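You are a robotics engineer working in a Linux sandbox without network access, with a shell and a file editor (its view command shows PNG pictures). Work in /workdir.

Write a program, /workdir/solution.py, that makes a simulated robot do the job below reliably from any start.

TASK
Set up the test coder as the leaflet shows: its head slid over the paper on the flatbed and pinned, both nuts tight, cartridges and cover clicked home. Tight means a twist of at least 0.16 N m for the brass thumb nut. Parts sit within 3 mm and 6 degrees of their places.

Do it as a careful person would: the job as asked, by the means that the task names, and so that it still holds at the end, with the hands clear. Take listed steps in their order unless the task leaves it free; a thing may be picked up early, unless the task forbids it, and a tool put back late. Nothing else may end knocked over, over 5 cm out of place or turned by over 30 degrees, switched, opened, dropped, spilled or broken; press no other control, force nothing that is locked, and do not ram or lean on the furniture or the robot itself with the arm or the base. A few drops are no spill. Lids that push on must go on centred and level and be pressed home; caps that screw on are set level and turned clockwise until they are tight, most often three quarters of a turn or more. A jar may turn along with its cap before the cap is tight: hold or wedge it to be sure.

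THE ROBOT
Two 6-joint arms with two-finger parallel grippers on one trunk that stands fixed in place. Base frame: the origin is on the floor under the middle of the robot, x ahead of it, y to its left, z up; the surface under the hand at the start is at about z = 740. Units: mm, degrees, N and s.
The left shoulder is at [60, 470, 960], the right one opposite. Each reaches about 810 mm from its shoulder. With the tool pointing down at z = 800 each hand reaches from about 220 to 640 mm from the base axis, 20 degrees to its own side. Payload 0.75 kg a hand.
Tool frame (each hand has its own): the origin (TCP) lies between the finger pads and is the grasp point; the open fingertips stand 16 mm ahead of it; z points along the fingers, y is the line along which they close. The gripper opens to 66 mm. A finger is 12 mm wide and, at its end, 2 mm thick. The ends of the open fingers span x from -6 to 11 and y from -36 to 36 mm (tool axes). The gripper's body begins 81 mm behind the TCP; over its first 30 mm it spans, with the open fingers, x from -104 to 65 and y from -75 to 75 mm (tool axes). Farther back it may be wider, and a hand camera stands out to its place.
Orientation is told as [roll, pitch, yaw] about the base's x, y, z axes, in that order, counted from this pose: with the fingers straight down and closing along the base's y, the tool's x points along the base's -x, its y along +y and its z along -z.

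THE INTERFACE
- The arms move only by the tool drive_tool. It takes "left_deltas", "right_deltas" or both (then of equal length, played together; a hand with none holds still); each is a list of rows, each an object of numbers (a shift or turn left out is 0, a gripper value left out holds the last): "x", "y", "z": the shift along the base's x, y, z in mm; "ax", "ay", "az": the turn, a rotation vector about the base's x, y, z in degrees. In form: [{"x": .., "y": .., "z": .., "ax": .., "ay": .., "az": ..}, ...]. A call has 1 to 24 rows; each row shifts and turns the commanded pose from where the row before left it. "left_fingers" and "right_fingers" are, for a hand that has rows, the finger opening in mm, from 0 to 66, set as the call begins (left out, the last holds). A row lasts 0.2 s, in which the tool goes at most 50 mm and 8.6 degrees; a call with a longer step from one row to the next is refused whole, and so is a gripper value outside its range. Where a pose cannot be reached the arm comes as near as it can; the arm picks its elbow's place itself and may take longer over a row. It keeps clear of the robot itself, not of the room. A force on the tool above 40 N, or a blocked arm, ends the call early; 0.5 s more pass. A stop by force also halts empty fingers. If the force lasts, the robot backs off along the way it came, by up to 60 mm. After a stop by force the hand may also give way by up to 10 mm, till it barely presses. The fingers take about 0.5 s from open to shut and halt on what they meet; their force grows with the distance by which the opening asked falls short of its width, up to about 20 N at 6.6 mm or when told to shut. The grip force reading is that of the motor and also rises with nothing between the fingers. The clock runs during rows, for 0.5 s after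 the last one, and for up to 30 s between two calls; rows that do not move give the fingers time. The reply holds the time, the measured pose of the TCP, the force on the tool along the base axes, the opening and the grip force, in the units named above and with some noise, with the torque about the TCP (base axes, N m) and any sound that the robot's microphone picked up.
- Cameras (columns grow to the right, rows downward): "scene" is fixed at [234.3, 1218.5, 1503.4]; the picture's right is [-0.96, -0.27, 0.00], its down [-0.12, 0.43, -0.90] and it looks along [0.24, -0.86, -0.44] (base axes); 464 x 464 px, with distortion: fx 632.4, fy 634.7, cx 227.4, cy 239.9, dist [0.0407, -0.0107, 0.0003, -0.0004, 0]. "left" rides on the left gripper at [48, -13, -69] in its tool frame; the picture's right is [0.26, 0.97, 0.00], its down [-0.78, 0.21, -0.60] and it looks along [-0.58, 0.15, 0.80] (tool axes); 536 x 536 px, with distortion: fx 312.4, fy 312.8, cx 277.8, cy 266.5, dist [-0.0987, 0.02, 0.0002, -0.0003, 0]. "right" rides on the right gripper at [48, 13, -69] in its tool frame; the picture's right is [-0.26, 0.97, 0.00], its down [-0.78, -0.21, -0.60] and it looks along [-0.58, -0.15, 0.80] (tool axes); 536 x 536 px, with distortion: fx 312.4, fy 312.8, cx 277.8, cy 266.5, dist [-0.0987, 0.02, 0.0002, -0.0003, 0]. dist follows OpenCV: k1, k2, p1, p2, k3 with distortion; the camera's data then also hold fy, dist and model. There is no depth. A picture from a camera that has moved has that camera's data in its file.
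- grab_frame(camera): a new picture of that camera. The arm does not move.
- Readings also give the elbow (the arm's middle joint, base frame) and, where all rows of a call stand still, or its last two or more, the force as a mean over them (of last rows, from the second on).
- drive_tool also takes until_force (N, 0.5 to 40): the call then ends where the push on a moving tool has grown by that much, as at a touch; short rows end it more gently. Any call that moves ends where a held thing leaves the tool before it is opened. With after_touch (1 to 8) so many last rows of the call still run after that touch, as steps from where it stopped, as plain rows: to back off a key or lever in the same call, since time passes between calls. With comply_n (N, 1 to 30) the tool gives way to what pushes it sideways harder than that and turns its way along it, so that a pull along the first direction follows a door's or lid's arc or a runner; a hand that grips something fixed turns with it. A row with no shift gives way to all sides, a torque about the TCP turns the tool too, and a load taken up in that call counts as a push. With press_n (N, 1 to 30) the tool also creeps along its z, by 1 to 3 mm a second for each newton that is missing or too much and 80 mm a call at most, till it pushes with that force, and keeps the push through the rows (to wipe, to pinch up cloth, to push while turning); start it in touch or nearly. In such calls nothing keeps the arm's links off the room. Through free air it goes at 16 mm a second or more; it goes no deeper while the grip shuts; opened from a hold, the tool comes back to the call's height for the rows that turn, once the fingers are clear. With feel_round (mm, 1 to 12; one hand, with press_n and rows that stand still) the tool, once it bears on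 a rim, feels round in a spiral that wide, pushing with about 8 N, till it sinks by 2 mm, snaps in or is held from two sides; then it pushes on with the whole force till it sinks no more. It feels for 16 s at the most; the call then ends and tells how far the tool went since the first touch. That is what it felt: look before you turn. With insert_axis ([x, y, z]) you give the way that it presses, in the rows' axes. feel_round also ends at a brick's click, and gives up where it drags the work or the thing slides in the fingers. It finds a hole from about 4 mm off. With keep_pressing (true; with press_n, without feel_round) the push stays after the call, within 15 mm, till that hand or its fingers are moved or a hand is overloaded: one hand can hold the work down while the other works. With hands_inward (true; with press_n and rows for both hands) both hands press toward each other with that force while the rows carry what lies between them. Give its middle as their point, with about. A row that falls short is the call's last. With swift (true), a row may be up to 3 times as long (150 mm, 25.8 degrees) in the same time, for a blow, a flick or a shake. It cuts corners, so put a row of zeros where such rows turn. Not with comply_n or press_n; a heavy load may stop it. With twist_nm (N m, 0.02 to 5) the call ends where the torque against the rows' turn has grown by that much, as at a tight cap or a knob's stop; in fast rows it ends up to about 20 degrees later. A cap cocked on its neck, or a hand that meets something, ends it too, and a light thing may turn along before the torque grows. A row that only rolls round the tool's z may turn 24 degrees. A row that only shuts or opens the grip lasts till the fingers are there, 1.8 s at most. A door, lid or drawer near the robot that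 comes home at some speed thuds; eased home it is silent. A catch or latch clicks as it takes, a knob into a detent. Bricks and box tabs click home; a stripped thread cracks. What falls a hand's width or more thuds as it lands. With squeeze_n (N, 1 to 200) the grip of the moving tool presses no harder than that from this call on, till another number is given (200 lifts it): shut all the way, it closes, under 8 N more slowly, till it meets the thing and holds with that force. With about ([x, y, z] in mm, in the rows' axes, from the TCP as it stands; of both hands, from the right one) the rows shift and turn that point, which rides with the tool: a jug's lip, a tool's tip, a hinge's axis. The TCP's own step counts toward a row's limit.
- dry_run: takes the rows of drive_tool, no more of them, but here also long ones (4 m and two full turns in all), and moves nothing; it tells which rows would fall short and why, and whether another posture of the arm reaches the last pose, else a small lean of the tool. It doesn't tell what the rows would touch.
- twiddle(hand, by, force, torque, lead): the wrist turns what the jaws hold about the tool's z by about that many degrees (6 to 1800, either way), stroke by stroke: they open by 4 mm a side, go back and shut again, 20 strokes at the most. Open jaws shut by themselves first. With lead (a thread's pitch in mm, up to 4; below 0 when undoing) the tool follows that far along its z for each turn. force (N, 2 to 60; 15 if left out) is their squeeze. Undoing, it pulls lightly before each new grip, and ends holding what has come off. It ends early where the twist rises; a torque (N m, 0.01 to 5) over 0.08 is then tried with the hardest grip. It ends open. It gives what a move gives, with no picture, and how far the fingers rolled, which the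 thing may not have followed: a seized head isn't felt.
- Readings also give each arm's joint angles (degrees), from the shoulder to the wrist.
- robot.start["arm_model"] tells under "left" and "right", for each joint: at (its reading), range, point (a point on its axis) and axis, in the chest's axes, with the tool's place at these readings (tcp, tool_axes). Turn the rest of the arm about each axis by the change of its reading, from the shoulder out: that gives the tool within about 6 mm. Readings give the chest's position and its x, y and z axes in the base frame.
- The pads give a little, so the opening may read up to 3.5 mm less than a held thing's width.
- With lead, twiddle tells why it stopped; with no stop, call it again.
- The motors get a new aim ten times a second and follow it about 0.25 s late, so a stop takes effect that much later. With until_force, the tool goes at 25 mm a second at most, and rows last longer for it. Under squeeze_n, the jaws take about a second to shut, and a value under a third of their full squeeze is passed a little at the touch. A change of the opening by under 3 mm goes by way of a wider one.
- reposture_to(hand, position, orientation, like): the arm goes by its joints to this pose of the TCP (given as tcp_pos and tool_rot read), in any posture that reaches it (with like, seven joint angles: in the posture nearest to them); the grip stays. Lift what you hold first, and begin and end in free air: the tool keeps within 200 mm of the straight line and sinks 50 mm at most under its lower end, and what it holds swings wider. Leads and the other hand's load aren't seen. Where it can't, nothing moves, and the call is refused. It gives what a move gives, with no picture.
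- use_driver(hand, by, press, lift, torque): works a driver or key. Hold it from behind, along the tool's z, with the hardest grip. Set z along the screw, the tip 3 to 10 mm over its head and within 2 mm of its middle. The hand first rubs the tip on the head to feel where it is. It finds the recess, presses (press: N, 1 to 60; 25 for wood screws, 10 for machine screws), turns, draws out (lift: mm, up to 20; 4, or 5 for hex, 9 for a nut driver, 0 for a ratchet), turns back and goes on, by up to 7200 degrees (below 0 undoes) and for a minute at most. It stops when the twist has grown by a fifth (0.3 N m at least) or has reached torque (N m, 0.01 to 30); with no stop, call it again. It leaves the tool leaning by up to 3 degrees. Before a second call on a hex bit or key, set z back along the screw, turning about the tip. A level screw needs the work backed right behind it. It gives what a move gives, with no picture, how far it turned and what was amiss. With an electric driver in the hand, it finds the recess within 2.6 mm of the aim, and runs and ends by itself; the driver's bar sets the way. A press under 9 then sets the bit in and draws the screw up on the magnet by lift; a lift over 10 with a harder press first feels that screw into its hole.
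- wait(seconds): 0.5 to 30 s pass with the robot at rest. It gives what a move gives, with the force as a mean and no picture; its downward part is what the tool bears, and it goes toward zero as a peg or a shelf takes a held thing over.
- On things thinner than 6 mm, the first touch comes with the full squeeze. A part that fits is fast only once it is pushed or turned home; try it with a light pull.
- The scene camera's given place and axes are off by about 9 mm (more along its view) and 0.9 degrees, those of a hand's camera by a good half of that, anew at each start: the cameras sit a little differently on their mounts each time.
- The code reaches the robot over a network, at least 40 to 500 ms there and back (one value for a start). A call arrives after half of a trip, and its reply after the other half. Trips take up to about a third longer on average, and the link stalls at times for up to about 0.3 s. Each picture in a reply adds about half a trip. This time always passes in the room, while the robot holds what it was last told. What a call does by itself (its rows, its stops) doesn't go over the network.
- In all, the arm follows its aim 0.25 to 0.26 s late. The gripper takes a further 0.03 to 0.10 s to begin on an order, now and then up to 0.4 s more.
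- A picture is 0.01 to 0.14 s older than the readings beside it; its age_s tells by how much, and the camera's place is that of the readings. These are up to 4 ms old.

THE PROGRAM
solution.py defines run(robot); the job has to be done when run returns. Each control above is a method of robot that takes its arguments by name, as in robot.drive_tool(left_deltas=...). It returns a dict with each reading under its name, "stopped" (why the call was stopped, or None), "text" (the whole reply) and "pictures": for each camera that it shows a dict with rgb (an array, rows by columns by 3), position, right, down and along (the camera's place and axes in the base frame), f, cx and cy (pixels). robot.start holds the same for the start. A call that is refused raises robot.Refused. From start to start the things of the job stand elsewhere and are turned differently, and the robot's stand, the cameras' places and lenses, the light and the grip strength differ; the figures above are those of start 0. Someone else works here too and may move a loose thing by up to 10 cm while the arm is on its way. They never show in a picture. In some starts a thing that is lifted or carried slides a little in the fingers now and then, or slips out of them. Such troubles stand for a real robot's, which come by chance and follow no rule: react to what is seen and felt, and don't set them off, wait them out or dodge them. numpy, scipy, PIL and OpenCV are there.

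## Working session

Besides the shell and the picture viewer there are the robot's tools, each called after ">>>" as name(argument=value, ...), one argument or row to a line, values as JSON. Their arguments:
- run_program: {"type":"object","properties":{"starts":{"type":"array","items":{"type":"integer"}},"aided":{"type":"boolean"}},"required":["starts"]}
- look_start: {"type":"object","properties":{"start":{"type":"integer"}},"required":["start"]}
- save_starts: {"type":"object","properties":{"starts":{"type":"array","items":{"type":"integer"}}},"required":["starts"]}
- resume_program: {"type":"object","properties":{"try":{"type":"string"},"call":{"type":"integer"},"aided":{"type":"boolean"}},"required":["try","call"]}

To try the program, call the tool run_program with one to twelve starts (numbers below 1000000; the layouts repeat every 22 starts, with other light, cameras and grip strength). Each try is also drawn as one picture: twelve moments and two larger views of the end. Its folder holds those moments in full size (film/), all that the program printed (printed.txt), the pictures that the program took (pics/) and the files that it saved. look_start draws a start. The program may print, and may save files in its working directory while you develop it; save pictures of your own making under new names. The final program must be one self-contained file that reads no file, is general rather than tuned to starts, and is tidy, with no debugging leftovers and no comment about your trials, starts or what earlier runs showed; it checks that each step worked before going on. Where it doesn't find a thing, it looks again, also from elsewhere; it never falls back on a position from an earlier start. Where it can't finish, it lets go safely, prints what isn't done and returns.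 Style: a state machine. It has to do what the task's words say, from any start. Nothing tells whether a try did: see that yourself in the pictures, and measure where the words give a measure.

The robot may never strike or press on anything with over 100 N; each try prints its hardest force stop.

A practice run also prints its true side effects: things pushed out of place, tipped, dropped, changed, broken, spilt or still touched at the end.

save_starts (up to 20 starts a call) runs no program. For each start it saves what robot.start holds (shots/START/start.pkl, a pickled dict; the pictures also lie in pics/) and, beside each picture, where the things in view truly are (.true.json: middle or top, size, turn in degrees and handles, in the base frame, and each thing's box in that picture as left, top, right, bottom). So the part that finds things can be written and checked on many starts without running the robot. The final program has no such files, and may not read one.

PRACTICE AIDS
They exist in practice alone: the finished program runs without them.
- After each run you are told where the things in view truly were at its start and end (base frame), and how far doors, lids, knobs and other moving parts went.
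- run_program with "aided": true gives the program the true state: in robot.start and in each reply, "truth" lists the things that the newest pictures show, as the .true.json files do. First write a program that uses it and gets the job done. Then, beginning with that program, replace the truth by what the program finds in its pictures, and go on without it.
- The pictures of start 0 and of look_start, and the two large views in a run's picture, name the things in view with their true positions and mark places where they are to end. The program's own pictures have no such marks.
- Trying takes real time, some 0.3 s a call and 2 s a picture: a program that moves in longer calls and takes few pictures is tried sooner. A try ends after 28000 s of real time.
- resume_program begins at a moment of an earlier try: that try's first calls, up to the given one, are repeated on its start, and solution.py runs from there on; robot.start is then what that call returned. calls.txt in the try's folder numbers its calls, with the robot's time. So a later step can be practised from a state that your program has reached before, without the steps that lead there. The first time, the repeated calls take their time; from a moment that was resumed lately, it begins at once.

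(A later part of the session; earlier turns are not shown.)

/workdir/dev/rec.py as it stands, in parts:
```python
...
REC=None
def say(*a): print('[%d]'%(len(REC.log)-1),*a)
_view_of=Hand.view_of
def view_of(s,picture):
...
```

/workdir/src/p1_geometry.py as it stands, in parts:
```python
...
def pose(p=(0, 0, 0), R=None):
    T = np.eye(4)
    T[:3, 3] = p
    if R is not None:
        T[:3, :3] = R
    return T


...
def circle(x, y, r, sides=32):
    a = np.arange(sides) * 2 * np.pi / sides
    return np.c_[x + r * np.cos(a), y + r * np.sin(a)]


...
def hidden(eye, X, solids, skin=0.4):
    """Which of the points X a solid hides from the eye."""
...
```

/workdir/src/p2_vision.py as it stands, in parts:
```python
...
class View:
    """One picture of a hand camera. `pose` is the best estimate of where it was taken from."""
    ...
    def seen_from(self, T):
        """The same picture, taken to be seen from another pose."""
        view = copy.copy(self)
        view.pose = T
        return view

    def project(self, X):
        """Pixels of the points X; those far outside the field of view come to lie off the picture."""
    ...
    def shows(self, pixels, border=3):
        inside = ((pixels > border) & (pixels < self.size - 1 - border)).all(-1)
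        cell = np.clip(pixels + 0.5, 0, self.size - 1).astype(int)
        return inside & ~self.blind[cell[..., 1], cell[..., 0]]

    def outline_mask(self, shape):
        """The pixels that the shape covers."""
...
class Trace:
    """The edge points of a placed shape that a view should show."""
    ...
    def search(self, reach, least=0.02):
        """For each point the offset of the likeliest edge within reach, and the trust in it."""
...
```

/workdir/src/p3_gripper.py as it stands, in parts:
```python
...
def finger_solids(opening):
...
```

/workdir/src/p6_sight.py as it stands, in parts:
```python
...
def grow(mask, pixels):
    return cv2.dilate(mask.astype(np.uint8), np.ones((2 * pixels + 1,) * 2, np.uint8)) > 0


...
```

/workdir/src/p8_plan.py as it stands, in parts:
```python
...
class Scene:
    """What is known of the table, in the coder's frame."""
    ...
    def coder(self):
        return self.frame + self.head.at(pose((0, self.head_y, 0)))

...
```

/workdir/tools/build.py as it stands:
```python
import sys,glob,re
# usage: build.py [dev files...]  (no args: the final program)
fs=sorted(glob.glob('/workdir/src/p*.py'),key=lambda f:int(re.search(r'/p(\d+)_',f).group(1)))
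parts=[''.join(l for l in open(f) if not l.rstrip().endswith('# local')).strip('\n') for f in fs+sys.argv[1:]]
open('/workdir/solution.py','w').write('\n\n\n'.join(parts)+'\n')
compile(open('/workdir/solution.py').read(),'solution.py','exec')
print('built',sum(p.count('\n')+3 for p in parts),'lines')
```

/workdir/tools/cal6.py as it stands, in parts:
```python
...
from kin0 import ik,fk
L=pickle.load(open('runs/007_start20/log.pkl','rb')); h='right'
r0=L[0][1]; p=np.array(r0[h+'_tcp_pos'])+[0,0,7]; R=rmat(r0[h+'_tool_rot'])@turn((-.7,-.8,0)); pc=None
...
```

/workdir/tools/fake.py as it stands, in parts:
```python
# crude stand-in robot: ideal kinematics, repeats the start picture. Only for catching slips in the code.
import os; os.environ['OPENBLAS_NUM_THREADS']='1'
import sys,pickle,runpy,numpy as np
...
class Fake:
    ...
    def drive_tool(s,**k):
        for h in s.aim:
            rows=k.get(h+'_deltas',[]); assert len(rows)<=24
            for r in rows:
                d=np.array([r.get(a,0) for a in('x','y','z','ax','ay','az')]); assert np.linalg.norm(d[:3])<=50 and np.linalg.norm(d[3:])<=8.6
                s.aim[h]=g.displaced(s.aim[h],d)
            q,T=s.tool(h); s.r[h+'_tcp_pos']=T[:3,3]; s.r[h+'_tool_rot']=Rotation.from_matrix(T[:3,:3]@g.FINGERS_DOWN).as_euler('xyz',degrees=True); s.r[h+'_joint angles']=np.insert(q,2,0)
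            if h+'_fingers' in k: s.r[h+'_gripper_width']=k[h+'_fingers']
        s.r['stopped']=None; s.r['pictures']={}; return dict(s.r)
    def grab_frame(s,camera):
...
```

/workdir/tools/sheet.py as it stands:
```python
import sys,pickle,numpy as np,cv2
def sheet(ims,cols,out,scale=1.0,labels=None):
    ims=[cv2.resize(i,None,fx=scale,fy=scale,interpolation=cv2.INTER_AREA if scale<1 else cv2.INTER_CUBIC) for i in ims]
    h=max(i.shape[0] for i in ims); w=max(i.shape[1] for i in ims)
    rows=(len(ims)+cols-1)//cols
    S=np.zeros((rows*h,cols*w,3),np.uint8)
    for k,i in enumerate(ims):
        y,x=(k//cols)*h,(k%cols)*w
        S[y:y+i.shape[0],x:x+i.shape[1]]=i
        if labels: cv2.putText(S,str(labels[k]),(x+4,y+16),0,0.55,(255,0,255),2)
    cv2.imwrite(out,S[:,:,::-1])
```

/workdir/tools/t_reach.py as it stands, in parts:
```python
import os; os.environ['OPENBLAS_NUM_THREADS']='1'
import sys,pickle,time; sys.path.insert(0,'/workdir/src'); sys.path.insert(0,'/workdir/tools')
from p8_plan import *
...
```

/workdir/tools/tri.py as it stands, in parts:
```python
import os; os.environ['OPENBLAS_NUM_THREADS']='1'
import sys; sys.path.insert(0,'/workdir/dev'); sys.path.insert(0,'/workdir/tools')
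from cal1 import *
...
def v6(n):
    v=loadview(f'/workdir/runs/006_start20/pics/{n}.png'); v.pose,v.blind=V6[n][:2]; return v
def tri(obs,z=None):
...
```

>>> run_program(
  starts=[0,12],
  aided=true,
)

```text
start 0: the program ran to its end; ended at 83 s after 42 calls; force stops 0; side effects: none; picture: runs/010_start0/film.png
truly, at the start (base frame, mm): paper guide middle [455.0, -339.0, 748.0], turned -179.0 degrees; paper guide middle [368.0, -336.0, 748.0], turned -68.0 degrees; hold-down roller middle [512.0, -400.0, 760.0], turned -90.0 degrees; lock pin middle [513.0, -550.0, 750.0], turned 41.0 degrees; photo eye middle [323.0, -495.0, 764.0], turned 35.0 degrees; brass thumb nut middle [702.0, -384.0, 748.0], turned 137.0 degrees; brass thumb nut middle [665.0, -308.0, 748.0], turned -40.0 degrees; print cartridge middle [548.0, 191.0, 770.0], turned -59.0 degrees; print cartridge middle [330.0, 117.0, 770.0], turned 127.0 degrees; print cartridge middle [640.0, 74.0, 770.0], turned -120.0 degrees; head cover middle [376.0, 285.0, 765.0], turned 101.0 degrees; coder head middle [524.0, -3.0, 807.0], slid to 0.0 (shut 0.0, open 215.0)
truly, at the end (base frame, mm): paper guide middle [368.0, -336.0, 748.0], turned -68.0 degrees; hold-down roller middle [512.0, -400.0, 760.0], turned -90.0 degrees; photo eye middle [323.0, -495.0, 764.0], turned 35.0 degrees; brass thumb nut middle [702.0, -384.0, 748.0], turned 137.0 degrees; brass thumb nut middle [665.0, -308.0, 748.0], turned -40.0 degrees; print cartridge middle [548.0, 191.0, 770.0], turned -59.0 degrees; print cartridge middle [330.0, 117.0, 770.0], turned 127.0 degrees; print cartridge middle [640.0, 74.0, 770.0], turned -120.0 degrees; head cover middle [376.0, 285.0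, 765.0], turned 101.0 degrees; coder head middle [524.0, -3.0, 807.0], slid to 0.0 (shut 0.0, open 215.0)
truly, parts that move: coder head slides from 0 (shut) to 215 (open) mm: 0 at the start, 0 to 0 on the way, 0 at the end
] gain 150 share 0.83 exp 1021 corr [ 0.1  0.1 -0.5  0.  -0.  -0. ] need 992.0 t 0.3
[7] left q [ 23.2  19.7  66.9  -0.   93.3 -66.8] miss [-0.19, 0.45, -0.63, -0.12, 0.67, -0.34] gain 88 share 0.83 exp 919 corr [-0.3  0.5  0.2 -0.1 -0.   0. ] need 909.0 t 0.2
[7] leaflet [280.  333.    0.    0.    0.   -7.5] 0.9333352009807746
[9] left q [ -0.7  12.   81.1 -22.   86.9 -89.5] miss [0.06, 0.14, 0.34, 0.1, -0.78, 0.38] gain 92 share 0.76 exp 113 corr [-0.3 -0.8 -0.  -0.1  0.1 -0. ] need 807.0 t 0.2
[11] left q [ -0.9  -7.  104.6 -22.2  82.6 -88. ] miss [0.06, 0.26, -0.59, -0.02, 0.53, -0.06] gain 86 share 0.71 exp 90 corr [ 0.4 -0.  -0.  -0.1  0.   0. ] need 711.0 t 0.2
[13] left q [ 63.4  28.4  53.1  -0.   98.5 -26.6] miss [-0.07, 0.01, -0.15, 0.26, 0.11, -0.33] gain 48 share 0.87 exp 931 corr [-0.3 -0.3 -0.  -0.1 -0.1 -0.1] need 648.0 t 0.2
[19] mount change [ 0.1 -0.1  0.1 -0.1 -0.1 -0. ] play [0.13, 0.62, 0.16, 0.13, 0.14, 0.15]
[20] left [ 4.1  1.1  0.3  0.  -0.   0.1 -0.   0.1 -0.2  0.8 -0.1  0.3  0.2  0.3  0.2  0.3  0.1  0.1  0.1  0.1 -0. ]
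[20] leaflet [280.  333.    0.    0.    0.   -7.5] 0.9265477266708387
[23] found True [-446.   158.2 -739.7   -0.    -0.    -1.4]
[25] right q [ 24.5  14.8  77.1   9.4 108.1  25.9] miss [-0.13, 0.57, -1.19, 0.4, 0.7, 0.36] gain 109 share 0.92 exp 598 corr [ 2.5  0.7 -0.4 -0.5 -0.1  0. ] need 528.0 t 0.2
[27] right q [ 16.6  15.6  75.8 -21.1  94.8 -74.1] miss [-0.09, -0.16, 0.44, 0.09, -0.56, 0.43] gain 93 share 0.86 exp 1194 corr [ 0.8  0.2 -0.1 -0.   0.1 -0.2] need 408.0 t 0.2
[29] right q [ -10.8   13.4   76.3    0.    90.3 -100.8] miss [0.35, -0.46, 0.1, -0.3, -0.03, 0.33] gain 56 share 0.85 exp 960 corr [ 0.3  0.5 -0.1  0.   0.  -0.1] need 345.0 t 0.3
[31] right q [  6.8  12.5  77.6   0.   89.9 -83.2] miss [0.09, -0.17, 0.77, -0.01, -0.28, 0.16] gain 29 share 0.86 exp 1070 corr [ 0.2  0.2 -0.1 -0.  -0.  -0.1] need 314.0 t 0.2
[33] right q [ -0.7  12.   81.1 -22.   86.9 -89.5] miss [-0.19, 0.18, -0.37, 0.06, 0.27, -0.17] gain 22 share 0.88 exp 846 corr [-0.   0.4 -0.1 -0.1  0.  -0.1] need 289.0 t 0.2
[35] right q [ 36.4  38.5  35.6   0.  105.9 -53.6] miss [0.36, 0.4, -1.38, -0.17, 0.41, 0.15] gain 12 share 0.90 exp 1194 corr [ 0.2  0.3  0.2  0.  -0.1 -0. ] need 273.0 t 0.2
[41] mount change [ 0.   0.   0.1 -0.  -0.1  0. ] play [0.12, 0.47, 0.16, 0.17, 0.08, 0.19]
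[42] right [-5.7 -9.7  0.7  0.1  0.2  1.5  0.1 -0.  -0.3 -0.2  0.2  1.4  0.1  0.3 -0.1  0.2  0.  -0.  -0.1  0.1  0. ]
calls 43 pics 19 real 113 cpu 29

start 12: the program ran to its end; ended at 80 s after 42 calls; force stops 0; side effects: none; picture: runs/010_start12/film.png
truly, at the start (base frame, mm): paper guide middle [615.0, -204.0, 748.0], turned -166.0 degrees; paper guide middle [470.0, -415.0, 748.0], turned -65.0 degrees; hold-down roller middle [462.0, -250.0, 760.0], turned -90.0 degrees; lock pin middle [346.0, -189.0, 750.0], turned 170.0 degrees; photo eye middle [328.0, -365.0, 764.0], turned -149.0 degrees; brass thumb nut middle [393.0, -243.0, 748.0], turned -15.0 degrees; brass thumb nut middle [379.0, -330.0, 748.0], turned -105.0 degrees; print cartridge middle [443.0, 314.0, 770.0], turned 179.0 degrees; print cartridge middle [375.0, 411.0, 770.0], turned 115.0 degrees; print cartridge middle [244.0, 1.0, 770.0], turned 0.0 degrees; head cover middle [529.0, 381.0, 765.0], turned -122.0 degrees; coder head middle [474.0, 147.0, 807.0], slid to 0.0 (shut 0.0, open 215.0)
truly, at the end (base frame, mm): paper guide middle [615.0, -204.0, 748.0], turned -166.0 degrees; hold-down roller middle [462.0, -250.0, 760.0], turned -90.0 degrees; lock pin middle [346.0, -189.0, 750.0], turned 170.0 degrees; brass thumb nut middle [393.0, -243.0, 748.0], turned -15.0 degrees; print cartridge middle [443.0, 314.0, 770.0], turned 179.0 degrees; print cartridge middle [375.0, 411.0, 770.0], turned 115.0 degrees; print cartridge middle [244.0, 1.0, 770.0], turned 0.0 degrees; head cover middle [529.0, 381.0, 765.0], turned -122.0 degrees; coder head middle [474.0, 147.0, 807.0], slid to 0.0 (shut 0.0, open 215.0)
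truly, parts that move: coder head slides from 0 (shut) to 215 (open) mm: 0 at the start, 0 to 0 on the way, 0 at the end
, 0.24, -0.09] gain 115 share 0.80 exp 573 corr [ 1.5 -0.  -0.1  0.  -0.1 -0. ] need 1049.0 t 0.2
[7] left q [ 16.6  15.6  75.8 -21.1  94.8 -74.1] miss [0.11, -0.23, 0.56, -0.09, -0.38, 0.24] gain 102 share 0.67 exp 836 corr [ 0.4 -0.2  0.1 -0.1 -0.1  0. ] need 914.0 t 0.2
[7] leaflet [272. 393.   0.   0.   0. -18.] 0.9334756475228114
[9] left q [ -10.8   13.4   76.3   -0.    90.3 -100.8] miss [0.09, 0.08, -0.53, 0.08, 0.12, 0.22] gain 70 share 0.66 exp 688 corr [ 0.1  0.3  0.1 -0.1 -0.1  0. ] need 835.0 t 0.2
[11] left q [ 36.4  38.5  35.6  -0.  105.9 -53.6] miss [0.38, 0.44, -0.88, -0.02, 0.64, 0.04] gain 60 share 0.75 exp 1014 corr [ 0.5 -0.9  0.3 -0.1  0.   0.1] need 761.0 t 0.2
[13] left q [ 63.4  28.4  53.1  -0.   98.5 -26.6] miss [-0.13, -0.52, 2.0, -0.08, -1.65, 0.08] gain 65 share 0.85 exp 1111 corr [ 0.1 -0.5 -0.1 -0.1  0.   0. ] need 686.0 t 0.2
[19] mount change [-0.1 -0.3  0.  -0.1  0.1 -0.1] play [0.12, 0.5, 0.1, 0.15, 0.06, 0.17]
[20] left [-4.4 14.3  1.2  0.2  0.2 -1.7  0.1 -0.   0.1 -2.9  0.2  1.   0.3  0.8  0.3  0.1  0.1  0.1  0.1  0.1 -0. ]
[20] leaflet [272. 393.   0.   0.   0. -18.] 0.9326003356285509
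[23] found True [-374.1    2.1 -738.8    0.     0.1   -3.6]
[25] right q [44.1 17.2 70.7  0.  92.1 44.1] miss [-0.13, 0.33, -0.55, -0.26, 0.34, -0.25] gain 121 share 0.92 exp 804 corr [ 2.8  1.2  1.  -0.1  0.3  0. ] need 574.0 t 0.2
[27] right q [ 38.1  30.7  52.1  14.7 114.1  42.2] miss [0.17, -0.21, 0.33, -0.13, -0.45, -0.12] gain 71 share 0.94 exp 660 corr [ 0.3 -0.9  0.4 -0.1  0.1  0.1] need 506.0 t 0.2
[29] right q [ 16.6  15.6  75.8 -21.1  94.8 -74.1] miss [0.15, -0.26, 0.55, -0.62, -0.34, 0.71] gain 54 share 0.84 exp 827 corr [ 0.8 -0.5 -0.4 -0.1 -0.   0.1] need 402.0 t 0.2
[31] right q [ -0.7  12.   81.1 -22.   86.9 -89.5] miss [-0.2, 0.1, -0.16, -0.09, 0.05, -0.29] gain 70 share 0.79 exp 613 corr [-0.  -0.5 -0.3 -0.   0.   0.1] need 325.0 t 0.2
[33] right q [ -4.2   3.1  92.9 -16.6  98.5 -49.5] miss [0.15, -0.13, 0.02, -0.02, -0.27, -0.14] gain 25 share 0.95 exp 151 corr [-0.2  0.  -0.7  0.   0.  -0. ] need 294.0 t 0.3
[35] right q [ 36.4  38.5  35.6   0.  105.9 -53.6] miss [0.25, 0.13, -0.17, -0.14, 0.02, 0.07] gain 8 share 0.88 exp 1015 corr [ 0.6 -1.  -0.  -0.1 -0.1  0.1] need 283.0 t 0.3
[41] mount change [-0.1  0.1 -0.2  0.1  0.1  0. ] play [0.13, 0.8, 0.43, 0.11, 0.13, 0.17]
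[42] right [25.3 -3.4  1.9  0.2 -0.1  0.8 -0.  -0.  -0.   7.1  2.8  1.3  0.  -0.4 -0.2  0.2 -0.  -0.1 -0.   0.   0. ]
calls 43 pics 19 real 109 cpu 28
```

```bash
cd /workdir; python3 - <<'E'
s=open('dev/rec.py').read()
s=s.replace("def say(*a): print('[%d]'%(len(REC.log)-1),*a)","def say(*a):\n    with open('say.txt','a') as f: print('[%d]'%(len(REC.log)-1),*a,file=f)")
open('dev/rec.py','w').write(s)
E
python3 tools/build.py dev/rec.py dev/x_survey.py
```

```text
built 1383 lines
```

>>> run_program(
  starts=[24,25,26,27,29,31,32,35,36,38,40,42],
  aided=true,
)

```text
start 24: the program ran to its end; ended at 102 s after 42 calls; force stops 0; side effects: none; picture: runs/011_start24/film.png
truly, at the start (base frame, mm): paper guide middle [663.0, -130.0, 748.0], turned -7.0 degrees; paper guide middle [328.0, -293.0, 748.0], turned -160.0 degrees; hold-down roller middle [462.0, -250.0, 760.0], turned -90.0 degrees; lock pin middle [386.0, -333.0, 750.0], turned -156.0 degrees; photo eye middle [685.0, -287.0, 764.0], turned 55.0 degrees; brass thumb nut middle [339.0, -416.0, 748.0], turned 151.0 degrees; brass thumb nut middle [374.0, -223.0, 748.0], turned -162.0 degrees; print cartridge middle [289.0, 411.0, 770.0], turned -166.0 degrees; print cartridge middle [295.0, 352.0, 770.0], turned -61.0 degrees; print cartridge middle [621.0, -31.0, 770.0], turned 38.0 degrees; head cover middle [471.0, 315.0, 765.0], turned -141.0 degrees; coder head middle [474.0, 147.0, 807.0], slid to 0.0 (shut 0.0, open 215.0)
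truly, at the end (base frame, mm): paper guide middle [663.0, -130.0, 748.0], turned -7.0 degrees; paper guide middle [328.0, -293.0, 748.0], turned -160.0 degrees; hold-down roller middle [462.0, -250.0, 760.0], turned -90.0 degrees; lock pin middle [386.0, -333.0, 750.0], turned -156.0 degrees; photo eye middle [685.0, -287.0, 764.0], turned 55.0 degrees; brass thumb nut middle [339.0, -416.0, 748.0], turned 151.0 degrees; brass thumb nut middle [374.0, -223.0, 748.0], turned -162.0 degrees; print cartridge middle [289.0, 411.0, 770.0], turned -166.0 degrees; print cartridge middle [295.0, 352.0, 770.0], turned -61.0 degrees; print cartridge middle [621.0, -31.0, 770.0], turned 38.0 degrees; head cover middle [471.0, 315.0, 765.0], turned -141.0 degrees
truly, parts that move: coder head slides from 0 (shut) to 215 (open) mm: 0 at the start, 0 to 0 on the way, 0 at the end
calls 43 pics 19 real 192 cpu 33

start 25: the program ran to its end; ended at 88 s after 42 calls; force stops 0; side effects: none; picture: runs/011_start25/film.png
truly, at the start (base frame, mm): paper guide middle [602.0, -327.0, 748.0], turned 93.0 degrees; paper guide middle [392.0, -374.0, 748.0], turned 104.0 degrees; hold-down roller middle [462.0, -450.0, 760.0], turned -90.0 degrees; lock pin middle [600.0, -93.0, 750.0], turned 141.0 degrees; photo eye middle [333.0, -417.0, 764.0], turned -99.0 degrees; brass thumb nut middle [396.0, -518.0, 748.0], turned -112.0 degrees; brass thumb nut middle [679.0, -498.0, 748.0], turned -164.0 degrees; print cartridge middle [550.0, 103.0, 770.0], turned 32.0 degrees; print cartridge middle [348.0, 102.0, 770.0], turned -26.0 degrees; print cartridge middle [672.0, -112.0, 770.0], turned 87.0 degrees; head cover middle [432.0, 259.0, 765.0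], turned -137.0 degrees; coder head middle [474.0, -53.0, 807.0], slid to 0.0 (shut 0.0, open 215.0)
truly, at the end (base frame, mm): hold-down roller middle [462.0, -450.0, 760.0], turned -90.0 degrees; lock pin middle [600.0, -93.0, 750.0], turned 141.0 degrees; print cartridge middle [550.0, 103.0, 770.0], turned 32.0 degrees; print cartridge middle [348.0, 102.0, 770.0], turned -26.0 degrees; print cartridge middle [672.0, -112.0, 770.0], turned 87.0 degrees; head cover middle [432.0, 259.0, 765.0], turned -137.0 degrees; coder head middle [474.0, -53.0, 807.0], slid to 0.0 (shut 0.0, open 215.0)
truly, parts that move: coder head slides from 0 (shut) to 215 (open) mm: 0 at the start, 0 to 0 on the way, 0 at the end
calls 43 pics 19 real 189 cpu 35

start 26: the program ran to its end; ended at 93 s after 42 calls; force stops 0; side effects: none; picture: runs/011_start26/film.png
truly, at the start (base frame, mm): paper guide middle [325.0, -268.0, 748.0], turned 82.0 degrees; paper guide middle [409.0, -324.0, 748.0], turned 59.0 degrees; hold-down roller middle [512.0, -350.0, 760.0], turned -90.0 degrees; lock pin middle [642.0, -364.0, 750.0], turned -85.0 degrees; photo eye middle [695.0, -437.0, 764.0], turned 158.0 degrees; brass thumb nut middle [382.0, -532.0, 748.0], turned 44.0 degrees; brass thumb nut middle [391.0, -382.0, 748.0], turned 36.0 degrees; print cartridge middle [641.0, 19.0, 770.0], turned 82.0 degrees; print cartridge middle [378.0, 245.0, 770.0], turned 151.0 degrees; print cartridge middle [498.0, 328.0, 770.0], turned -130.0 degrees; head cover middle [542.0, 201.0, 765.0], turned -9.0 degrees; coder head middle [524.0, 47.0, 807.0], slid to 0.0 (shut 0.0, open 215.0)
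truly, at the end (base frame, mm): paper guide middle [325.0, -268.0, 748.0], turned 82.0 degrees; paper guide middle [409.0, -324.0, 748.0], turned 59.0 degrees; hold-down roller middle [512.0, -350.0, 760.0], turned -90.0 degrees; lock pin middle [642.0, -364.0, 750.0], turned -85.0 degrees; photo eye middle [695.0, -437.0, 764.0], turned 158.0 degrees; brass thumb nut middle [391.0, -382.0, 748.0], turned 36.0 degrees; print cartridge middle [641.0, 19.0, 770.0], turned 82.0 degrees; print cartridge middle [378.0, 245.0, 770.0], turned 151.0 degrees; print cartridge middle [498.0, 328.0, 770.0], turned -130.0 degrees; head cover middle [542.0, 201.0, 765.0], turned -9.0 degrees
truly, parts that move: coder head slides from 0 (shut) to 215 (open) mm: 0 at the start, 0 to 0 on the way, 0 at the end
calls 43 pics 19 real 190 cpu 36

start 27: the program ran to its end; ended at 95 s after 42 calls; force stops 0; side effects: none; picture: runs/011_start27/film.png
truly, at the start (base frame, mm): paper guide middle [721.0, -245.0, 748.0], turned 19.0 degrees; paper guide middle [346.0, -416.0, 748.0], turned 130.0 degrees; hold-down roller middle [462.0, -250.0, 760.0], turned -90.0 degrees; lock pin middle [383.0, -177.0, 750.0], turned -89.0 degrees; photo eye middle [597.0, -219.0, 764.0], turned 118.0 degrees; brass thumb nut middle [398.0, -313.0, 748.0], turned -138.0 degrees; brass thumb nut middle [379.0, -197.0, 748.0], turned 107.0 degrees; print cartridge middle [447.0, 284.0, 770.0], turned -19.0 degrees; print cartridge middle [325.0, 504.0, 770.0], turned -36.0 degrees; print cartridge middle [383.0, 441.0, 770.0], turned 109.0 degrees; head cover middle [328.0, 312.0, 765.0], turned 134.0 degrees; coder head middle [474.0, 147.0, 807.0], slid to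 0.0 (shut 0.0, open 215.0)
truly, at the end (base frame, mm): paper guide middle [721.0, -245.0, 748.0], turned 19.0 degrees; paper guide middle [346.0, -416.0, 748.0], turned 130.0 degrees; hold-down roller middle [462.0, -250.0, 760.0], turned -90.0 degrees; lock pin middle [383.0, -177.0, 750.0], turned -89.0 degrees; photo eye middle [597.0, -219.0, 764.0], turned 118.0 degrees; brass thumb nut middle [398.0, -313.0, 748.0], turned -138.0 degrees; brass thumb nut middle [379.0, -197.0, 748.0], turned 107.0 degrees; print cartridge middle [447.0, 284.0, 770.0], turned -19.0 degrees; print cartridge middle [325.0, 504.0, 770.0], turned -36.0 degrees; print cartridge middle [383.0, 441.0, 770.0], turned 109.0 degrees; head cover middle [328.0, 312.0, 765.0], turned 134.0 degrees
truly, parts that move: coder head slides from 0 (shut) to 215 (open) mm: 0 at the start, 0 to 0 on the way, 0 at the end
calls 43 pics 19 real 190 cpu 34

start 29: the program ran to its end; ended at 103 s after 42 calls; force stops 0; side effects: none; picture: runs/011_start29/film.png
truly, at the start (base frame, mm): paper guide middle [351.0, -349.0, 748.0], turned -162.0 degrees; paper guide middle [626.0, -230.0, 748.0], turned -37.0 degrees; hold-down roller middle [462.0, -300.0, 760.0], turned -90.0 degrees; lock pin middle [598.0, 33.0, 750.0], turned -124.0 degrees; photo eye middle [331.0, -447.0, 764.0], turned 20.0 degrees; brass thumb nut middle [359.0, -226.0, 748.0], turned -127.0 degrees; brass thumb nut middle [309.0, -258.0, 748.0], turned -177.0 degrees; print cartridge middle [504.0, 229.0, 770.0], turned 174.0 degrees; print cartridge middle [437.0, 243.0, 770.0], turned 76.0 degrees; print cartridge middle [385.0, 346.0, 770.0], turned -110.0 degrees; head cover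 middle [539.0, 311.0, 765.0], turned 1.0 degrees; coder head middle [474.0, 97.0, 807.0], slid to 0.0 (shut 0.0, open 215.0)
truly, at the end (base frame, mm): paper guide middle [351.0, -349.0, 748.0], turned -162.0 degrees; paper guide middle [626.0, -230.0, 748.0], turned -37.0 degrees; hold-down roller middle [462.0, -300.0, 760.0], turned -90.0 degrees; lock pin middle [598.0, 33.0, 750.0], turned -124.0 degrees; photo eye middle [331.0, -447.0, 764.0], turned 20.0 degrees; brass thumb nut middle [359.0, -226.0, 748.0], turned -127.0 degrees; brass thumb nut middle [309.0, -258.0, 748.0], turned -177.0 degrees; print cartridge middle [504.0, 229.0, 770.0], turned 174.0 degrees; print cartridge middle [437.0, 243.0, 770.0], turned 76.0 degrees; print cartridge middle [385.0, 346.0, 770.0], turned -110.0 degrees; head cover middle [539.0, 311.0, 765.0], turned 1.0 degrees
truly, parts that move: coder head slides from 0 (shut) to 215 (open) mm: 0 at the start, 0 to 0 on the way, 0 at the end
calls 43 pics 19 real 184 cpu 33

start 31: the program ran to its end; ended at 90 s after 42 calls; force stops 0; side effects: none; picture: runs/011_start31/film.png
truly, at the start (base frame, mm): paper guide middle [284.0, -84.0, 748.0], turned 117.0 degrees; paper guide middle [322.0, -209.0, 748.0], turned 93.0 degrees; hold-down roller middle [462.0, -150.0, 760.0], turned -90.0 degrees; lock pin middle [316.0, -303.0, 750.0], turned -124.0 degrees; photo eye middle [568.0, -223.0, 764.0], turned -94.0 degrees; brass thumb nut middle [394.0, -68.0, 748.0], turned 96.0 degrees; brass thumb nut middle [321.0, -164.0, 748.0], turned 76.0 degrees; print cartridge middle [339.0, 384.0, 770.0], turned 150.0 degrees; print cartridge middle [597.0, 297.0, 770.0], turned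 96.0 degrees; print cartridge middle [314.0, 609.0, 770.0], turned -37.0 degrees; head cover middle [563.0, 396.0, 765.0], turned 87.0 degrees; coder head middle [474.0, 247.0, 807.0], slid to 0.0 (shut 0.0, open 215.0)
truly, at the end (base frame, mm): paper guide middle [284.0, -84.0, 748.0], turned 117.0 degrees; paper guide middle [322.0, -209.0, 748.0], turned 93.0 degrees; hold-down roller middle [462.0, -150.0, 760.0], turned -90.0 degrees; lock pin middle [316.0, -303.0, 750.0], turned -124.0 degrees; photo eye middle [568.0, -223.0, 764.0], turned -94.0 degrees; brass thumb nut middle [394.0, -68.0, 748.0], turned 96.0 degrees; brass thumb nut middle [321.0, -164.0, 748.0], turned 76.0 degrees; print cartridge middle [339.0, 384.0, 770.0], turned 150.0 degrees; print cartridge middle [597.0, 297.0, 770.0], turned 96.0 degrees; print cartridge middle [314.0, 609.0, 770.0], turned -37.0 degrees; head cover middle [563.0, 396.0, 765.0], turned 87.0 degrees; coder head middle [474.0, 247.0, 807.0], slid to 0.0 (shut 0.0, open 215.0)
truly, parts that move: coder head slides from 0 (shut) to 215 (open) mm: 0 at the start, 0 to 0 on the way, 0 at the end
calls 43 pics 19 real 159 cpu 30

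start 32: the program ran to its end; ended at 92 s after 42 calls; force stops 0; side effects: none; picture: runs/011_start32/film.png
truly, at the start (base frame, mm): paper guide middle [395.0, -260.0, 748.0], turned 88.0 degrees; paper guide middle [427.0, -346.0, 748.0], turned 14.0 degrees; hold-down roller middle [512.0, -300.0, 760.0], turned -90.0 degrees; lock pin middle [389.0, -205.0, 750.0], turned 31.0 degrees; photo eye middle [321.0, -180.0, 764.0], turned -104.0 degrees; brass thumb nut middle [678.0, -201.0, 748.0], turned -180.0 degrees; print cartridge middle [692.0, 175.0, 770.0], turned 150.0 degrees; print cartridge middle [299.0, 97.0, 770.0], turned 4.0 degrees; print cartridge middle [437.0, 243.0, 770.0], turned -3.0 degrees; head cover middle [617.0, 363.0, 765.0], turned 32.0 degrees; coder head middle [524.0, 97.0, 807.0], slid to 0.0 (shut 0.0, open 215.0)
truly, at the end (base frame, mm): paper guide middle [395.0, -260.0, 748.0], turned 88.0 degrees; paper guide middle [427.0, -346.0, 748.0], turned 14.0 degrees; hold-down roller middle [512.0, -300.0, 760.0], turned -90.0 degrees; lock pin middle [389.0, -205.0, 750.0], turned 31.0 degrees; photo eye middle [321.0, -180.0, 764.0], turned -104.0 degrees; brass thumb nut middle [678.0, -201.0, 748.0], turned -180.0 degrees; brass thumb nut middle [307.0, -228.0, 748.0], turned 142.0 degrees; print cartridge middle [692.0, 175.0, 770.0], turned 150.0 degrees; print cartridge middle [299.0, 97.0, 770.0], turned 4.0 degrees; print cartridge middle [437.0, 243.0, 770.0], turned -3.0 degrees; head cover middle [617.0, 363.0, 765.0], turned 32.0 degrees
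truly, parts that move: coder head slides from 0 (shut) to 215 (open) mm: 0 at the start, 0 to 0 on the way, 0 at the end
calls 43 pics 19 real 162 cpu 33

start 35: the program ran to its end; ended at 105 s after 42 calls; force stops 0; side effects: none; picture: runs/011_start35/film.png
truly, at the start (base frame, mm): paper guide middle [399.0, -467.0, 748.0], turned 9.0 degrees; paper guide middle [549.0, -594.0, 748.0], turned -80.0 degrees; hold-down roller middle [512.0, -400.0, 760.0], turned -90.0 degrees; lock pin middle [514.0, -296.0, 750.0], turned 96.0 degrees; photo eye middle [347.0, -323.0, 764.0], turned 179.0 degrees; brass thumb nut middle [375.0, -404.0, 748.0], turned -75.0 degrees; brass thumb nut middle [636.0, -363.0, 748.0], turned 72.0 degrees; print cartridge middle [474.0, 107.0, 770.0], turned -131.0 degrees; print cartridge middle [312.0, 77.0, 770.0], turned 174.0 degrees; print cartridge middle [352.0, 309.0, 770.0], turned 8.0 degrees; head cover middle [599.0, 190.0, 765.0], turned 70.0 degrees; coder head middle [524.0, -3.0, 807.0], slid to 0.0 (shut 0.0, open 215.0)
truly, at the end (base frame, mm): paper guide middle [399.0, -467.0, 748.0], turned 9.0 degrees; paper guide middle [549.0, -594.0, 748.0], turned -80.0 degrees; hold-down roller middle [512.0, -400.0, 760.0], turned -90.0 degrees; lock pin middle [514.0, -296.0, 750.0], turned 96.0 degrees; photo eye middle [347.0, -323.0, 764.0], turned 179.0 degrees; brass thumb nut middle [375.0, -404.0, 748.0], turned -75.0 degrees; brass thumb nut middle [636.0, -363.0, 748.0], turned 72.0 degrees; print cartridge middle [474.0, 107.0, 770.0], turned -131.0 degrees; print cartridge middle [312.0, 77.0, 770.0], turned 174.0 degrees; print cartridge middle [352.0, 309.0, 770.0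], turned 8.0 degrees; head cover middle [599.0, 190.0, 765.0], turned 70.0 degrees; coder head middle [524.0, -3.0, 807.0], slid to 0.0 (shut 0.0, open 215.0)
truly, parts that move: coder head slides from 0 (shut) to 215 (open) mm: 0 at the start, 0 to 0 on the way, 0 at the end
calls 43 pics 19 real 186 cpu 32

start 36: the program ran to its end; ended at 101 s after 43 calls; force stops 0; side effects: none; picture: runs/011_start36/film.png
truly, at the start (base frame, mm): paper guide middle [647.0, -210.0, 748.0], turned 4.0 degrees; paper guide middle [377.0, -408.0, 748.0], turned -66.0 degrees; hold-down roller middle [462.0, -350.0, 760.0], turned -90.0 degrees; photo eye middle [275.0, -236.0, 764.0], turned -32.0 degrees; brass thumb nut middle [544.0, -463.0, 748.0], turned -121.0 degrees; brass thumb nut middle [295.0, -321.0, 748.0], turned -102.0 degrees; print cartridge middle [398.0, 169.0, 770.0], turned 123.0 degrees; print cartridge middle [319.0, 367.0, 770.0], turned -61.0 degrees; print cartridge middle [499.0, 179.0, 770.0], turned 26.0 degrees; head cover middle [356.0, 269.0, 765.0], turned -153.0 degrees; coder head middle [474.0, 47.0, 807.0], slid to 0.0 (shut 0.0, open 215.0)
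truly, at the end (base frame, mm): paper guide middle [647.0, -210.0, 748.0], turned 4.0 degrees; paper guide middle [377.0, -408.0, 748.0], turned -66.0 degrees; hold-down roller middle [462.0, -350.0, 760.0], turned -90.0 degrees; lock pin middle [599.0, -88.0, 750.0], turned 64.0 degrees; photo eye middle [275.0, -236.0, 764.0], turned -32.0 degrees; brass thumb nut middle [544.0, -463.0, 748.0], turned -121.0 degrees; print cartridge middle [398.0, 169.0, 770.0], turned 123.0 degrees; print cartridge middle [319.0, 367.0, 770.0], turned -61.0 degrees; print cartridge middle [499.0, 179.0, 770.0], turned 26.0 degrees; head cover middle [356.0, 269.0, 765.0], turned -153.0 degrees; coder head middle [474.0, 47.0, 807.0], slid to 0.0 (shut 0.0, open 215.0)
truly, parts that move: coder head slides from 0 (shut) to 215 (open) mm: 0 at the start, 0 to 0 on the way, 0 at the end
calls 44 pics 19 real 177 cpu 31

start 38: the program ran to its end; ended at 50 s after 21 calls; force stops 0; side effects: none; picture: runs/011_start38/film.png
truly, at the start (base frame, mm): paper guide middle [648.0, 80.0, 748.0], turned 24.0 degrees; hold-down roller middle [462.0, -50.0, 760.0], turned -90.0 degrees; lock pin middle [372.0, -144.0, 750.0], turned 133.0 degrees; photo eye middle [288.0, -92.0, 764.0], turned 80.0 degrees; brass thumb nut middle [350.0, -54.0, 748.0], turned 154.0 degrees; brass thumb nut middle [536.0, -215.0, 748.0], turned 109.0 degrees; print cartridge middle [437.0, 643.0, 770.0], turned -12.0 degrees; print cartridge middle [281.0, 442.0, 770.0], turned 130.0 degrees; print cartridge middle [373.0, 561.0, 770.0], turned -60.0 degrees; head cover middle [654.0, 223.0, 765.0], turned -95.0 degrees; coder head middle [474.0, 347.0, 807.0], slid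 to 0.0 (shut 0.0, open 215.0)
truly, at the end (base frame, mm): paper guide middle [248.0, 212.0, 748.0], turned -2.0 degrees; paper guide middle [648.0, 80.0, 748.0], turned 24.0 degrees; hold-down roller middle [462.0, -50.0, 760.0], turned -90.0 degrees; photo eye middle [288.0, -92.0, 764.0], turned 80.0 degrees; brass thumb nut middle [536.0, -215.0, 748.0], turned 109.0 degrees; print cartridge middle [437.0, 643.0, 770.0], turned -12.0 degrees; print cartridge middle [281.0, 442.0, 770.0], turned 130.0 degrees; print cartridge middle [373.0, 561.0, 770.0], turned -60.0 degrees; head cover middle [654.0, 223.0, 765.0], turned -95.0 degrees; coder head middle [474.0, 347.0, 807.0], slid to 0.0 (shut 0.0, open 215.0)
truly, parts that move: coder head slides from 0 (shut) to 215 (open) mm: 0 at the start, 0 to 0 on the way, 0 at the end
  r = _umath_linalg.det(a, signature=signature)
Traceback (most recent call last):
  File "solution.py", line 1348, in run
    try: main(REC)
         ~~~~^^^^^
  File "solution.py", line 1362, in main
    h.travel(solve(pose((340,-L.calibration.base[1,3]*0.6-90,1020),FINGERS_DOWN),1)); v=h.snap(); views[h].append(v)
    ~~~~~~~~^^^^^^^^^^^^^^^^^^^^^^^^^^^^^^^^^^^^^^^^^^^^^^^^^^^^^^^^^^^^^^^^^^^^^^^^
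  File "solution.py", line 1288, in travel
    if way and not self.swing(way, 1.0 if self.part is None else 0.7, opening):
                   ~~~~~~~~~~^^^^^^^^^^^^^^^^^^^^^^^^^^^^^^^^^^^^^^^^^^^^^^^^^
  File "solution.py", line 782, in swing
    steps = differences(tools[1:], tools[:-1])
  File "solution.py", line 603, in differences
    turns = Rotation.from_matrix(A[:, :3, :3] @ np.swapaxes(B[:, :3, :3], 1, 2)).as_rotvec(degrees=True)
            ~~~~~~~~~~~~~~~~~~~~^^^^^^^^^^^^^^^^^^^^^^^^^^^^^^^^^^^^^^^^^^^^^^^^
  File "scipy/spatial/transform/_rotation.pyx", line 1159, in scipy.spatial.transform._rotation.Rotation.from_matrix
numpy.linalg.LinAlgError: SVD did not converge
calls 22 pics 10 real 117 cpu 21

start 40: the program ran to its end; ended at 86 s after 42 calls; force stops 0; side effects: none; picture: runs/011_start40/film.png
truly, at the start (base frame, mm): paper guide middle [396.0, -293.0, 748.0], turned 86.0 degrees; paper guide middle [412.0, -177.0, 748.0], turned -107.0 degrees; hold-down roller middle [512.0, -150.0, 760.0], turned -90.0 degrees; lock pin middle [668.0, 297.0, 750.0], turned -37.0 degrees; photo eye middle [477.0, -293.0, 764.0], turned -30.0 degrees; brass thumb nut middle [304.0, 120.0, 748.0], turned 156.0 degrees; brass thumb nut middle [363.0, -80.0, 748.0], turned 126.0 degrees; print cartridge middle [517.0, 409.0, 770.0], turned 167.0 degrees; print cartridge middle [412.0, 556.0, 770.0], turned -179.0 degrees; print cartridge middle [638.0, 360.0, 770.0], turned -170.0 degrees; head cover middle [423.0, 469.0, 765.0], turned -88.0 degrees; coder head middle [524.0, 247.0, 807.0], slid to 0.0 (shut 0.0, open 215.0)
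truly, at the end (base frame, mm): paper guide middle [396.0, -293.0, 748.0], turned 86.0 degrees; paper guide middle [412.0, -177.0, 748.0], turned -107.0 degrees; hold-down roller middle [512.0, -150.0, 760.0], turned -90.0 degrees; photo eye middle [477.0, -293.0, 764.0], turned -30.0 degrees; brass thumb nut middle [304.0, 120.0, 748.0], turned 156.0 degrees; brass thumb nut middle [363.0, -80.0, 748.0], turned 126.0 degrees; print cartridge middle [517.0, 409.0, 770.0], turned 167.0 degrees; print cartridge middle [412.0, 556.0, 770.0], turned -179.0 degrees; print cartridge middle [638.0, 360.0, 770.0], turned -170.0 degrees; head cover middle [423.0, 469.0, 765.0], turned -88.0 degrees; coder head middle [524.0, 247.0, 807.0], slid to 0.0 (shut 0.0, open 215.0)
truly, parts that move: coder head slides from 0 (shut) to 215 (open) mm: 0 at the start, 0 to 0 on the way, 0 at the end
calls 43 pics 19 real 158 cpu 32

start 42: the program ran to its end; ended at 101 s after 43 calls; force stops 0; side effects: none; picture: runs/011_start42/film.png
truly, at the start (base frame, mm): paper guide middle [478.0, -145.0, 748.0], turned -84.0 degrees; paper guide middle [342.0, -317.0, 748.0], turned -85.0 degrees; hold-down roller middle [462.0, -250.0, 760.0], turned -90.0 degrees; lock pin middle [582.0, -129.0, 750.0], turned -13.0 degrees; photo eye middle [369.0, -188.0, 764.0], turned -49.0 degrees; brass thumb nut middle [581.0, -209.0, 748.0], turned 178.0 degrees; brass thumb nut middle [322.0, -190.0, 748.0], turned 174.0 degrees; print cartridge middle [353.0, 325.0, 770.0], turned 33.0 degrees; print cartridge middle [473.0, 292.0, 770.0], turned -66.0 degrees; print cartridge middle [416.0, 253.0, 770.0], turned -19.0 degrees; head cover middle [388.0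, 449.0, 765.0], turned 128.0 degrees; coder head middle [474.0, 147.0, 807.0], slid to 0.0 (shut 0.0, open 215.0); leaflet middle [687.0, 298.0, 873.0], turned -91.0 degrees
truly, at the end (base frame, mm): paper guide middle [478.0, -145.0, 748.0], turned -84.0 degrees; paper guide middle [342.0, -317.0, 748.0], turned -85.0 degrees; hold-down roller middle [462.0, -250.0, 760.0], turned -90.0 degrees; lock pin middle [582.0, -129.0, 750.0], turned -13.0 degrees; photo eye middle [369.0, -188.0, 764.0], turned -49.0 degrees; brass thumb nut middle [581.0, -209.0, 748.0], turned 178.0 degrees; brass thumb nut middle [322.0, -190.0, 748.0], turned 174.0 degrees; print cartridge middle [473.0, 292.0, 770.0], turned -66.0 degrees; print cartridge middle [416.0, 253.0, 770.0], turned -19.0 degrees; head cover middle [388.0, 449.0, 765.0], turned 128.0 degrees; coder head middle [474.0, 147.0, 807.0], slid to 0.0 (shut 0.0, open 215.0)
truly, parts that move: coder head slides from 0 (shut) to 215 (open) mm: 0 at the start, 0 to 0 on the way, 0 at the end
calls 44 pics 19 real 164 cpu 31
```

```bash
cd /workdir; for d in runs/011_*; do echo -n "$d "; grep -o 'share [0-9.]*' $d/say.txt | cut -c8- | tr '\n' ' '; grep -E 'found|leaflet' $d/say.txt | awk '{printf "%s ", ($2=="found")?$3:substr($NF,1,4)}'; echo; done
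cat > dev/data.py <<'E'
import os; os.environ['OPENBLAS_NUM_THREADS']='1'
import sys,glob,pickle,re,time; sys.path[:0]=['/workdir/src','/workdir/dev','/workdir/tools']
for f in sorted(glob.glob('/workdir/src/p*.py'),key=lambda f:int(re.search(r'/p(\d+)_',f).group(1)))[-1:]: exec('from %s import *'%os.path.basename(f)[:-3])
from sheet import sheet
np.set_printoptions(precision=1,suppress=True,linewidth=200)
def rundir(r): return r if r.startswith('/') else '/workdir/runs/'+r
def load(run):
    d=rundir(run); log,notes,vs=pickle.load(open(d+'/log.pkl','rb')); views=[]
    files={c:sorted(glob.glob(f'{d}/pics/*_{c}.png'),key=lambda f:int(os.path.basename(f).split('_')[0])) for c in('left','right')}
    for name,k,r,t in log:
        for c,p in r.get('pictures',{}).items():
            if c in files: p['file']=files[c].pop(0) if files[c] else None
    return log,notes,vs
def mkview(log,v):
    p=dict(log[v['call']][2]['pictures'][v['hand']]); p['rgb']=cv2.imread(p['file'])[:,:,::-1]
    w=View(p); w.__dict__.update({k:x for k,x in v.items()}); w.blind=grow(w.seen_from(v['mount']).outline_mask(finger_solids(v['opening'])),4); return w
def truths(log):
    T=[]
    for name,k,r,t in log:
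        for x in r.get('truth') or []:
            if not any(u['name']==x['name'] and np.linalg.norm(np.subtract(u['centre'],x['centre']))<3 for u in T): T.append(x)
    return T
def survey(run):
    log,notes,vs=load(run); views=[]; lf=None
    for hand,base,mount,cams,leaf in notes:
        lf=leaf
        for v,c in zip([v for v in vs if v['hand']==hand],cams): views.append(mkview(log,{**v,'pose':c,'mount':mount}))
    T=truths(log); H=[t for t in T if t['name']=='coder head'][0]['centre']; M=np.array([H[0]-74,H[1]-147,740.])
    sc=Scene(); sc.leaflet=lf
    return views,sc,[{**t,'p':np.array(t['centre'])-M} for t in T if t['name'] not in('coder head','leaflet')],M
def show(im): return (255*(im/255.)**.75).astype(np.uint8)
def crop(view,X,mm=45,size=150,shape=None,others=(),col=(0,255,0)):
    c=view.project(np.asarray(X,float)); r=mm*view.focal[0]/((X-view.eye)@view.pose[:3,2]); s=size/(2*r)
    A=np.array([[-s,0,size/2+s*c[0]],[0,-s,size/2+s*c[1]]]); im=cv2.warpAffine(show(view.rgb),A,(size,size),flags=cv2.INTER_CUBIC)
    if shape is not None:
        t=Trace(view,shape,others)
        if len(t.index):
            g,tr=t.search(2)
            for p,a,b in zip(t.pixels@A[:,:2].T+A[:,2],g,tr): cv2.circle(im,tuple(np.round(p*16).astype(int)),12,col if b>0 and abs(a)<1.2 else (255,0,255),-1,cv2.LINE_AA,4)
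    return im
SURVEYS=sorted(glob.glob('/workdir/runs/01[01]_*'))
E
cat > tools/t_crops.py <<'E'
import sys; sys.path.insert(0,'/workdir/dev')
from data import *
ims=[]
for run in SURVEYS:
    views,sc,T,M=survey(run); sol=sc.coder().solids; row=[]
    for t in sorted(T,key=lambda t:t['name']):
        ok=[v for v in views if v.shows(v.project(t['p']+np.array([[0,0,0],[20,0,0],[-20,0,0],[0,20,0],[0,-20,0]])),10).all() and not hidden(v.eye,t['p'][None],sol)[0]]
        row.append(crop(min(ok,key=lambda v:np.linalg.norm(v.eye-t['p'])),t['p'],60 if t['name'][:2] in('he','ho') else 42,112) if ok else np.zeros((112,112,3),np.uint8))
    ims+=row+[np.zeros((112,112,3),np.uint8)]*(11-len(row))
sheet(ims,11,'/workdir/view/a.png')
E
python3 tools/t_crops.py
```

```text
runs/011_start24 .83 .76 .76 .76 .84 .92 .93 .90 .88 .89 .94 .86 True 0.93 0.92 True 
runs/011_start25 .87 .79 .76 .75 .75 .73 .93 .95 .87 .89 .90 .89 True 0.93 0.90 True 
runs/011_start26 .86 .85 .85 .00 .78 .80 .92 .86 .85 .85 .86 .84 True 0.94 0.93 True 
runs/011_start27 .85 .85 .81 .81 .89 .94 .95 .91 .89 .87 .88 .85 True 0.93 0.93 True 
runs/011_start29 .91 .93 .92 .65 .89 .95 .94 .88 .89 .91 .00 .87 True 0.93 0.94 True 
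runs/011_start31 .87 .80 .89 .95 .83 .90 .87 .93 .93 .00 .91 .90 True 0.93 0.93 True 
runs/011_start32 .90 .88 .87 .00 .83 .92 .91 .89 .86 .90 .88 .88 True 0.91 0.88 True 
runs/011_start35 .90 .86 .86 .00 .70 .90 .96 .95 .95 .91 .91 .93 True 0.93 0.91 True 
runs/011_start36 .91 .89 .87 .82 .81 .86 .94 .90 .90 .85 .95 .94 True 0.93 0.91 True 
runs/011_start38 .92 .90 .69 .73 .89 .90 True 0.89 0.90 
runs/011_start40 .78 .72 .81 .92 .82 .65 .86 .84 .83 .87 .86 .84 True 0.92 0.92 True 
runs/011_start42 .92 .86 .95 .94 .86 .87 .94 .91 .85 .00 .81 .87 True 0.93 0.94 True 
```

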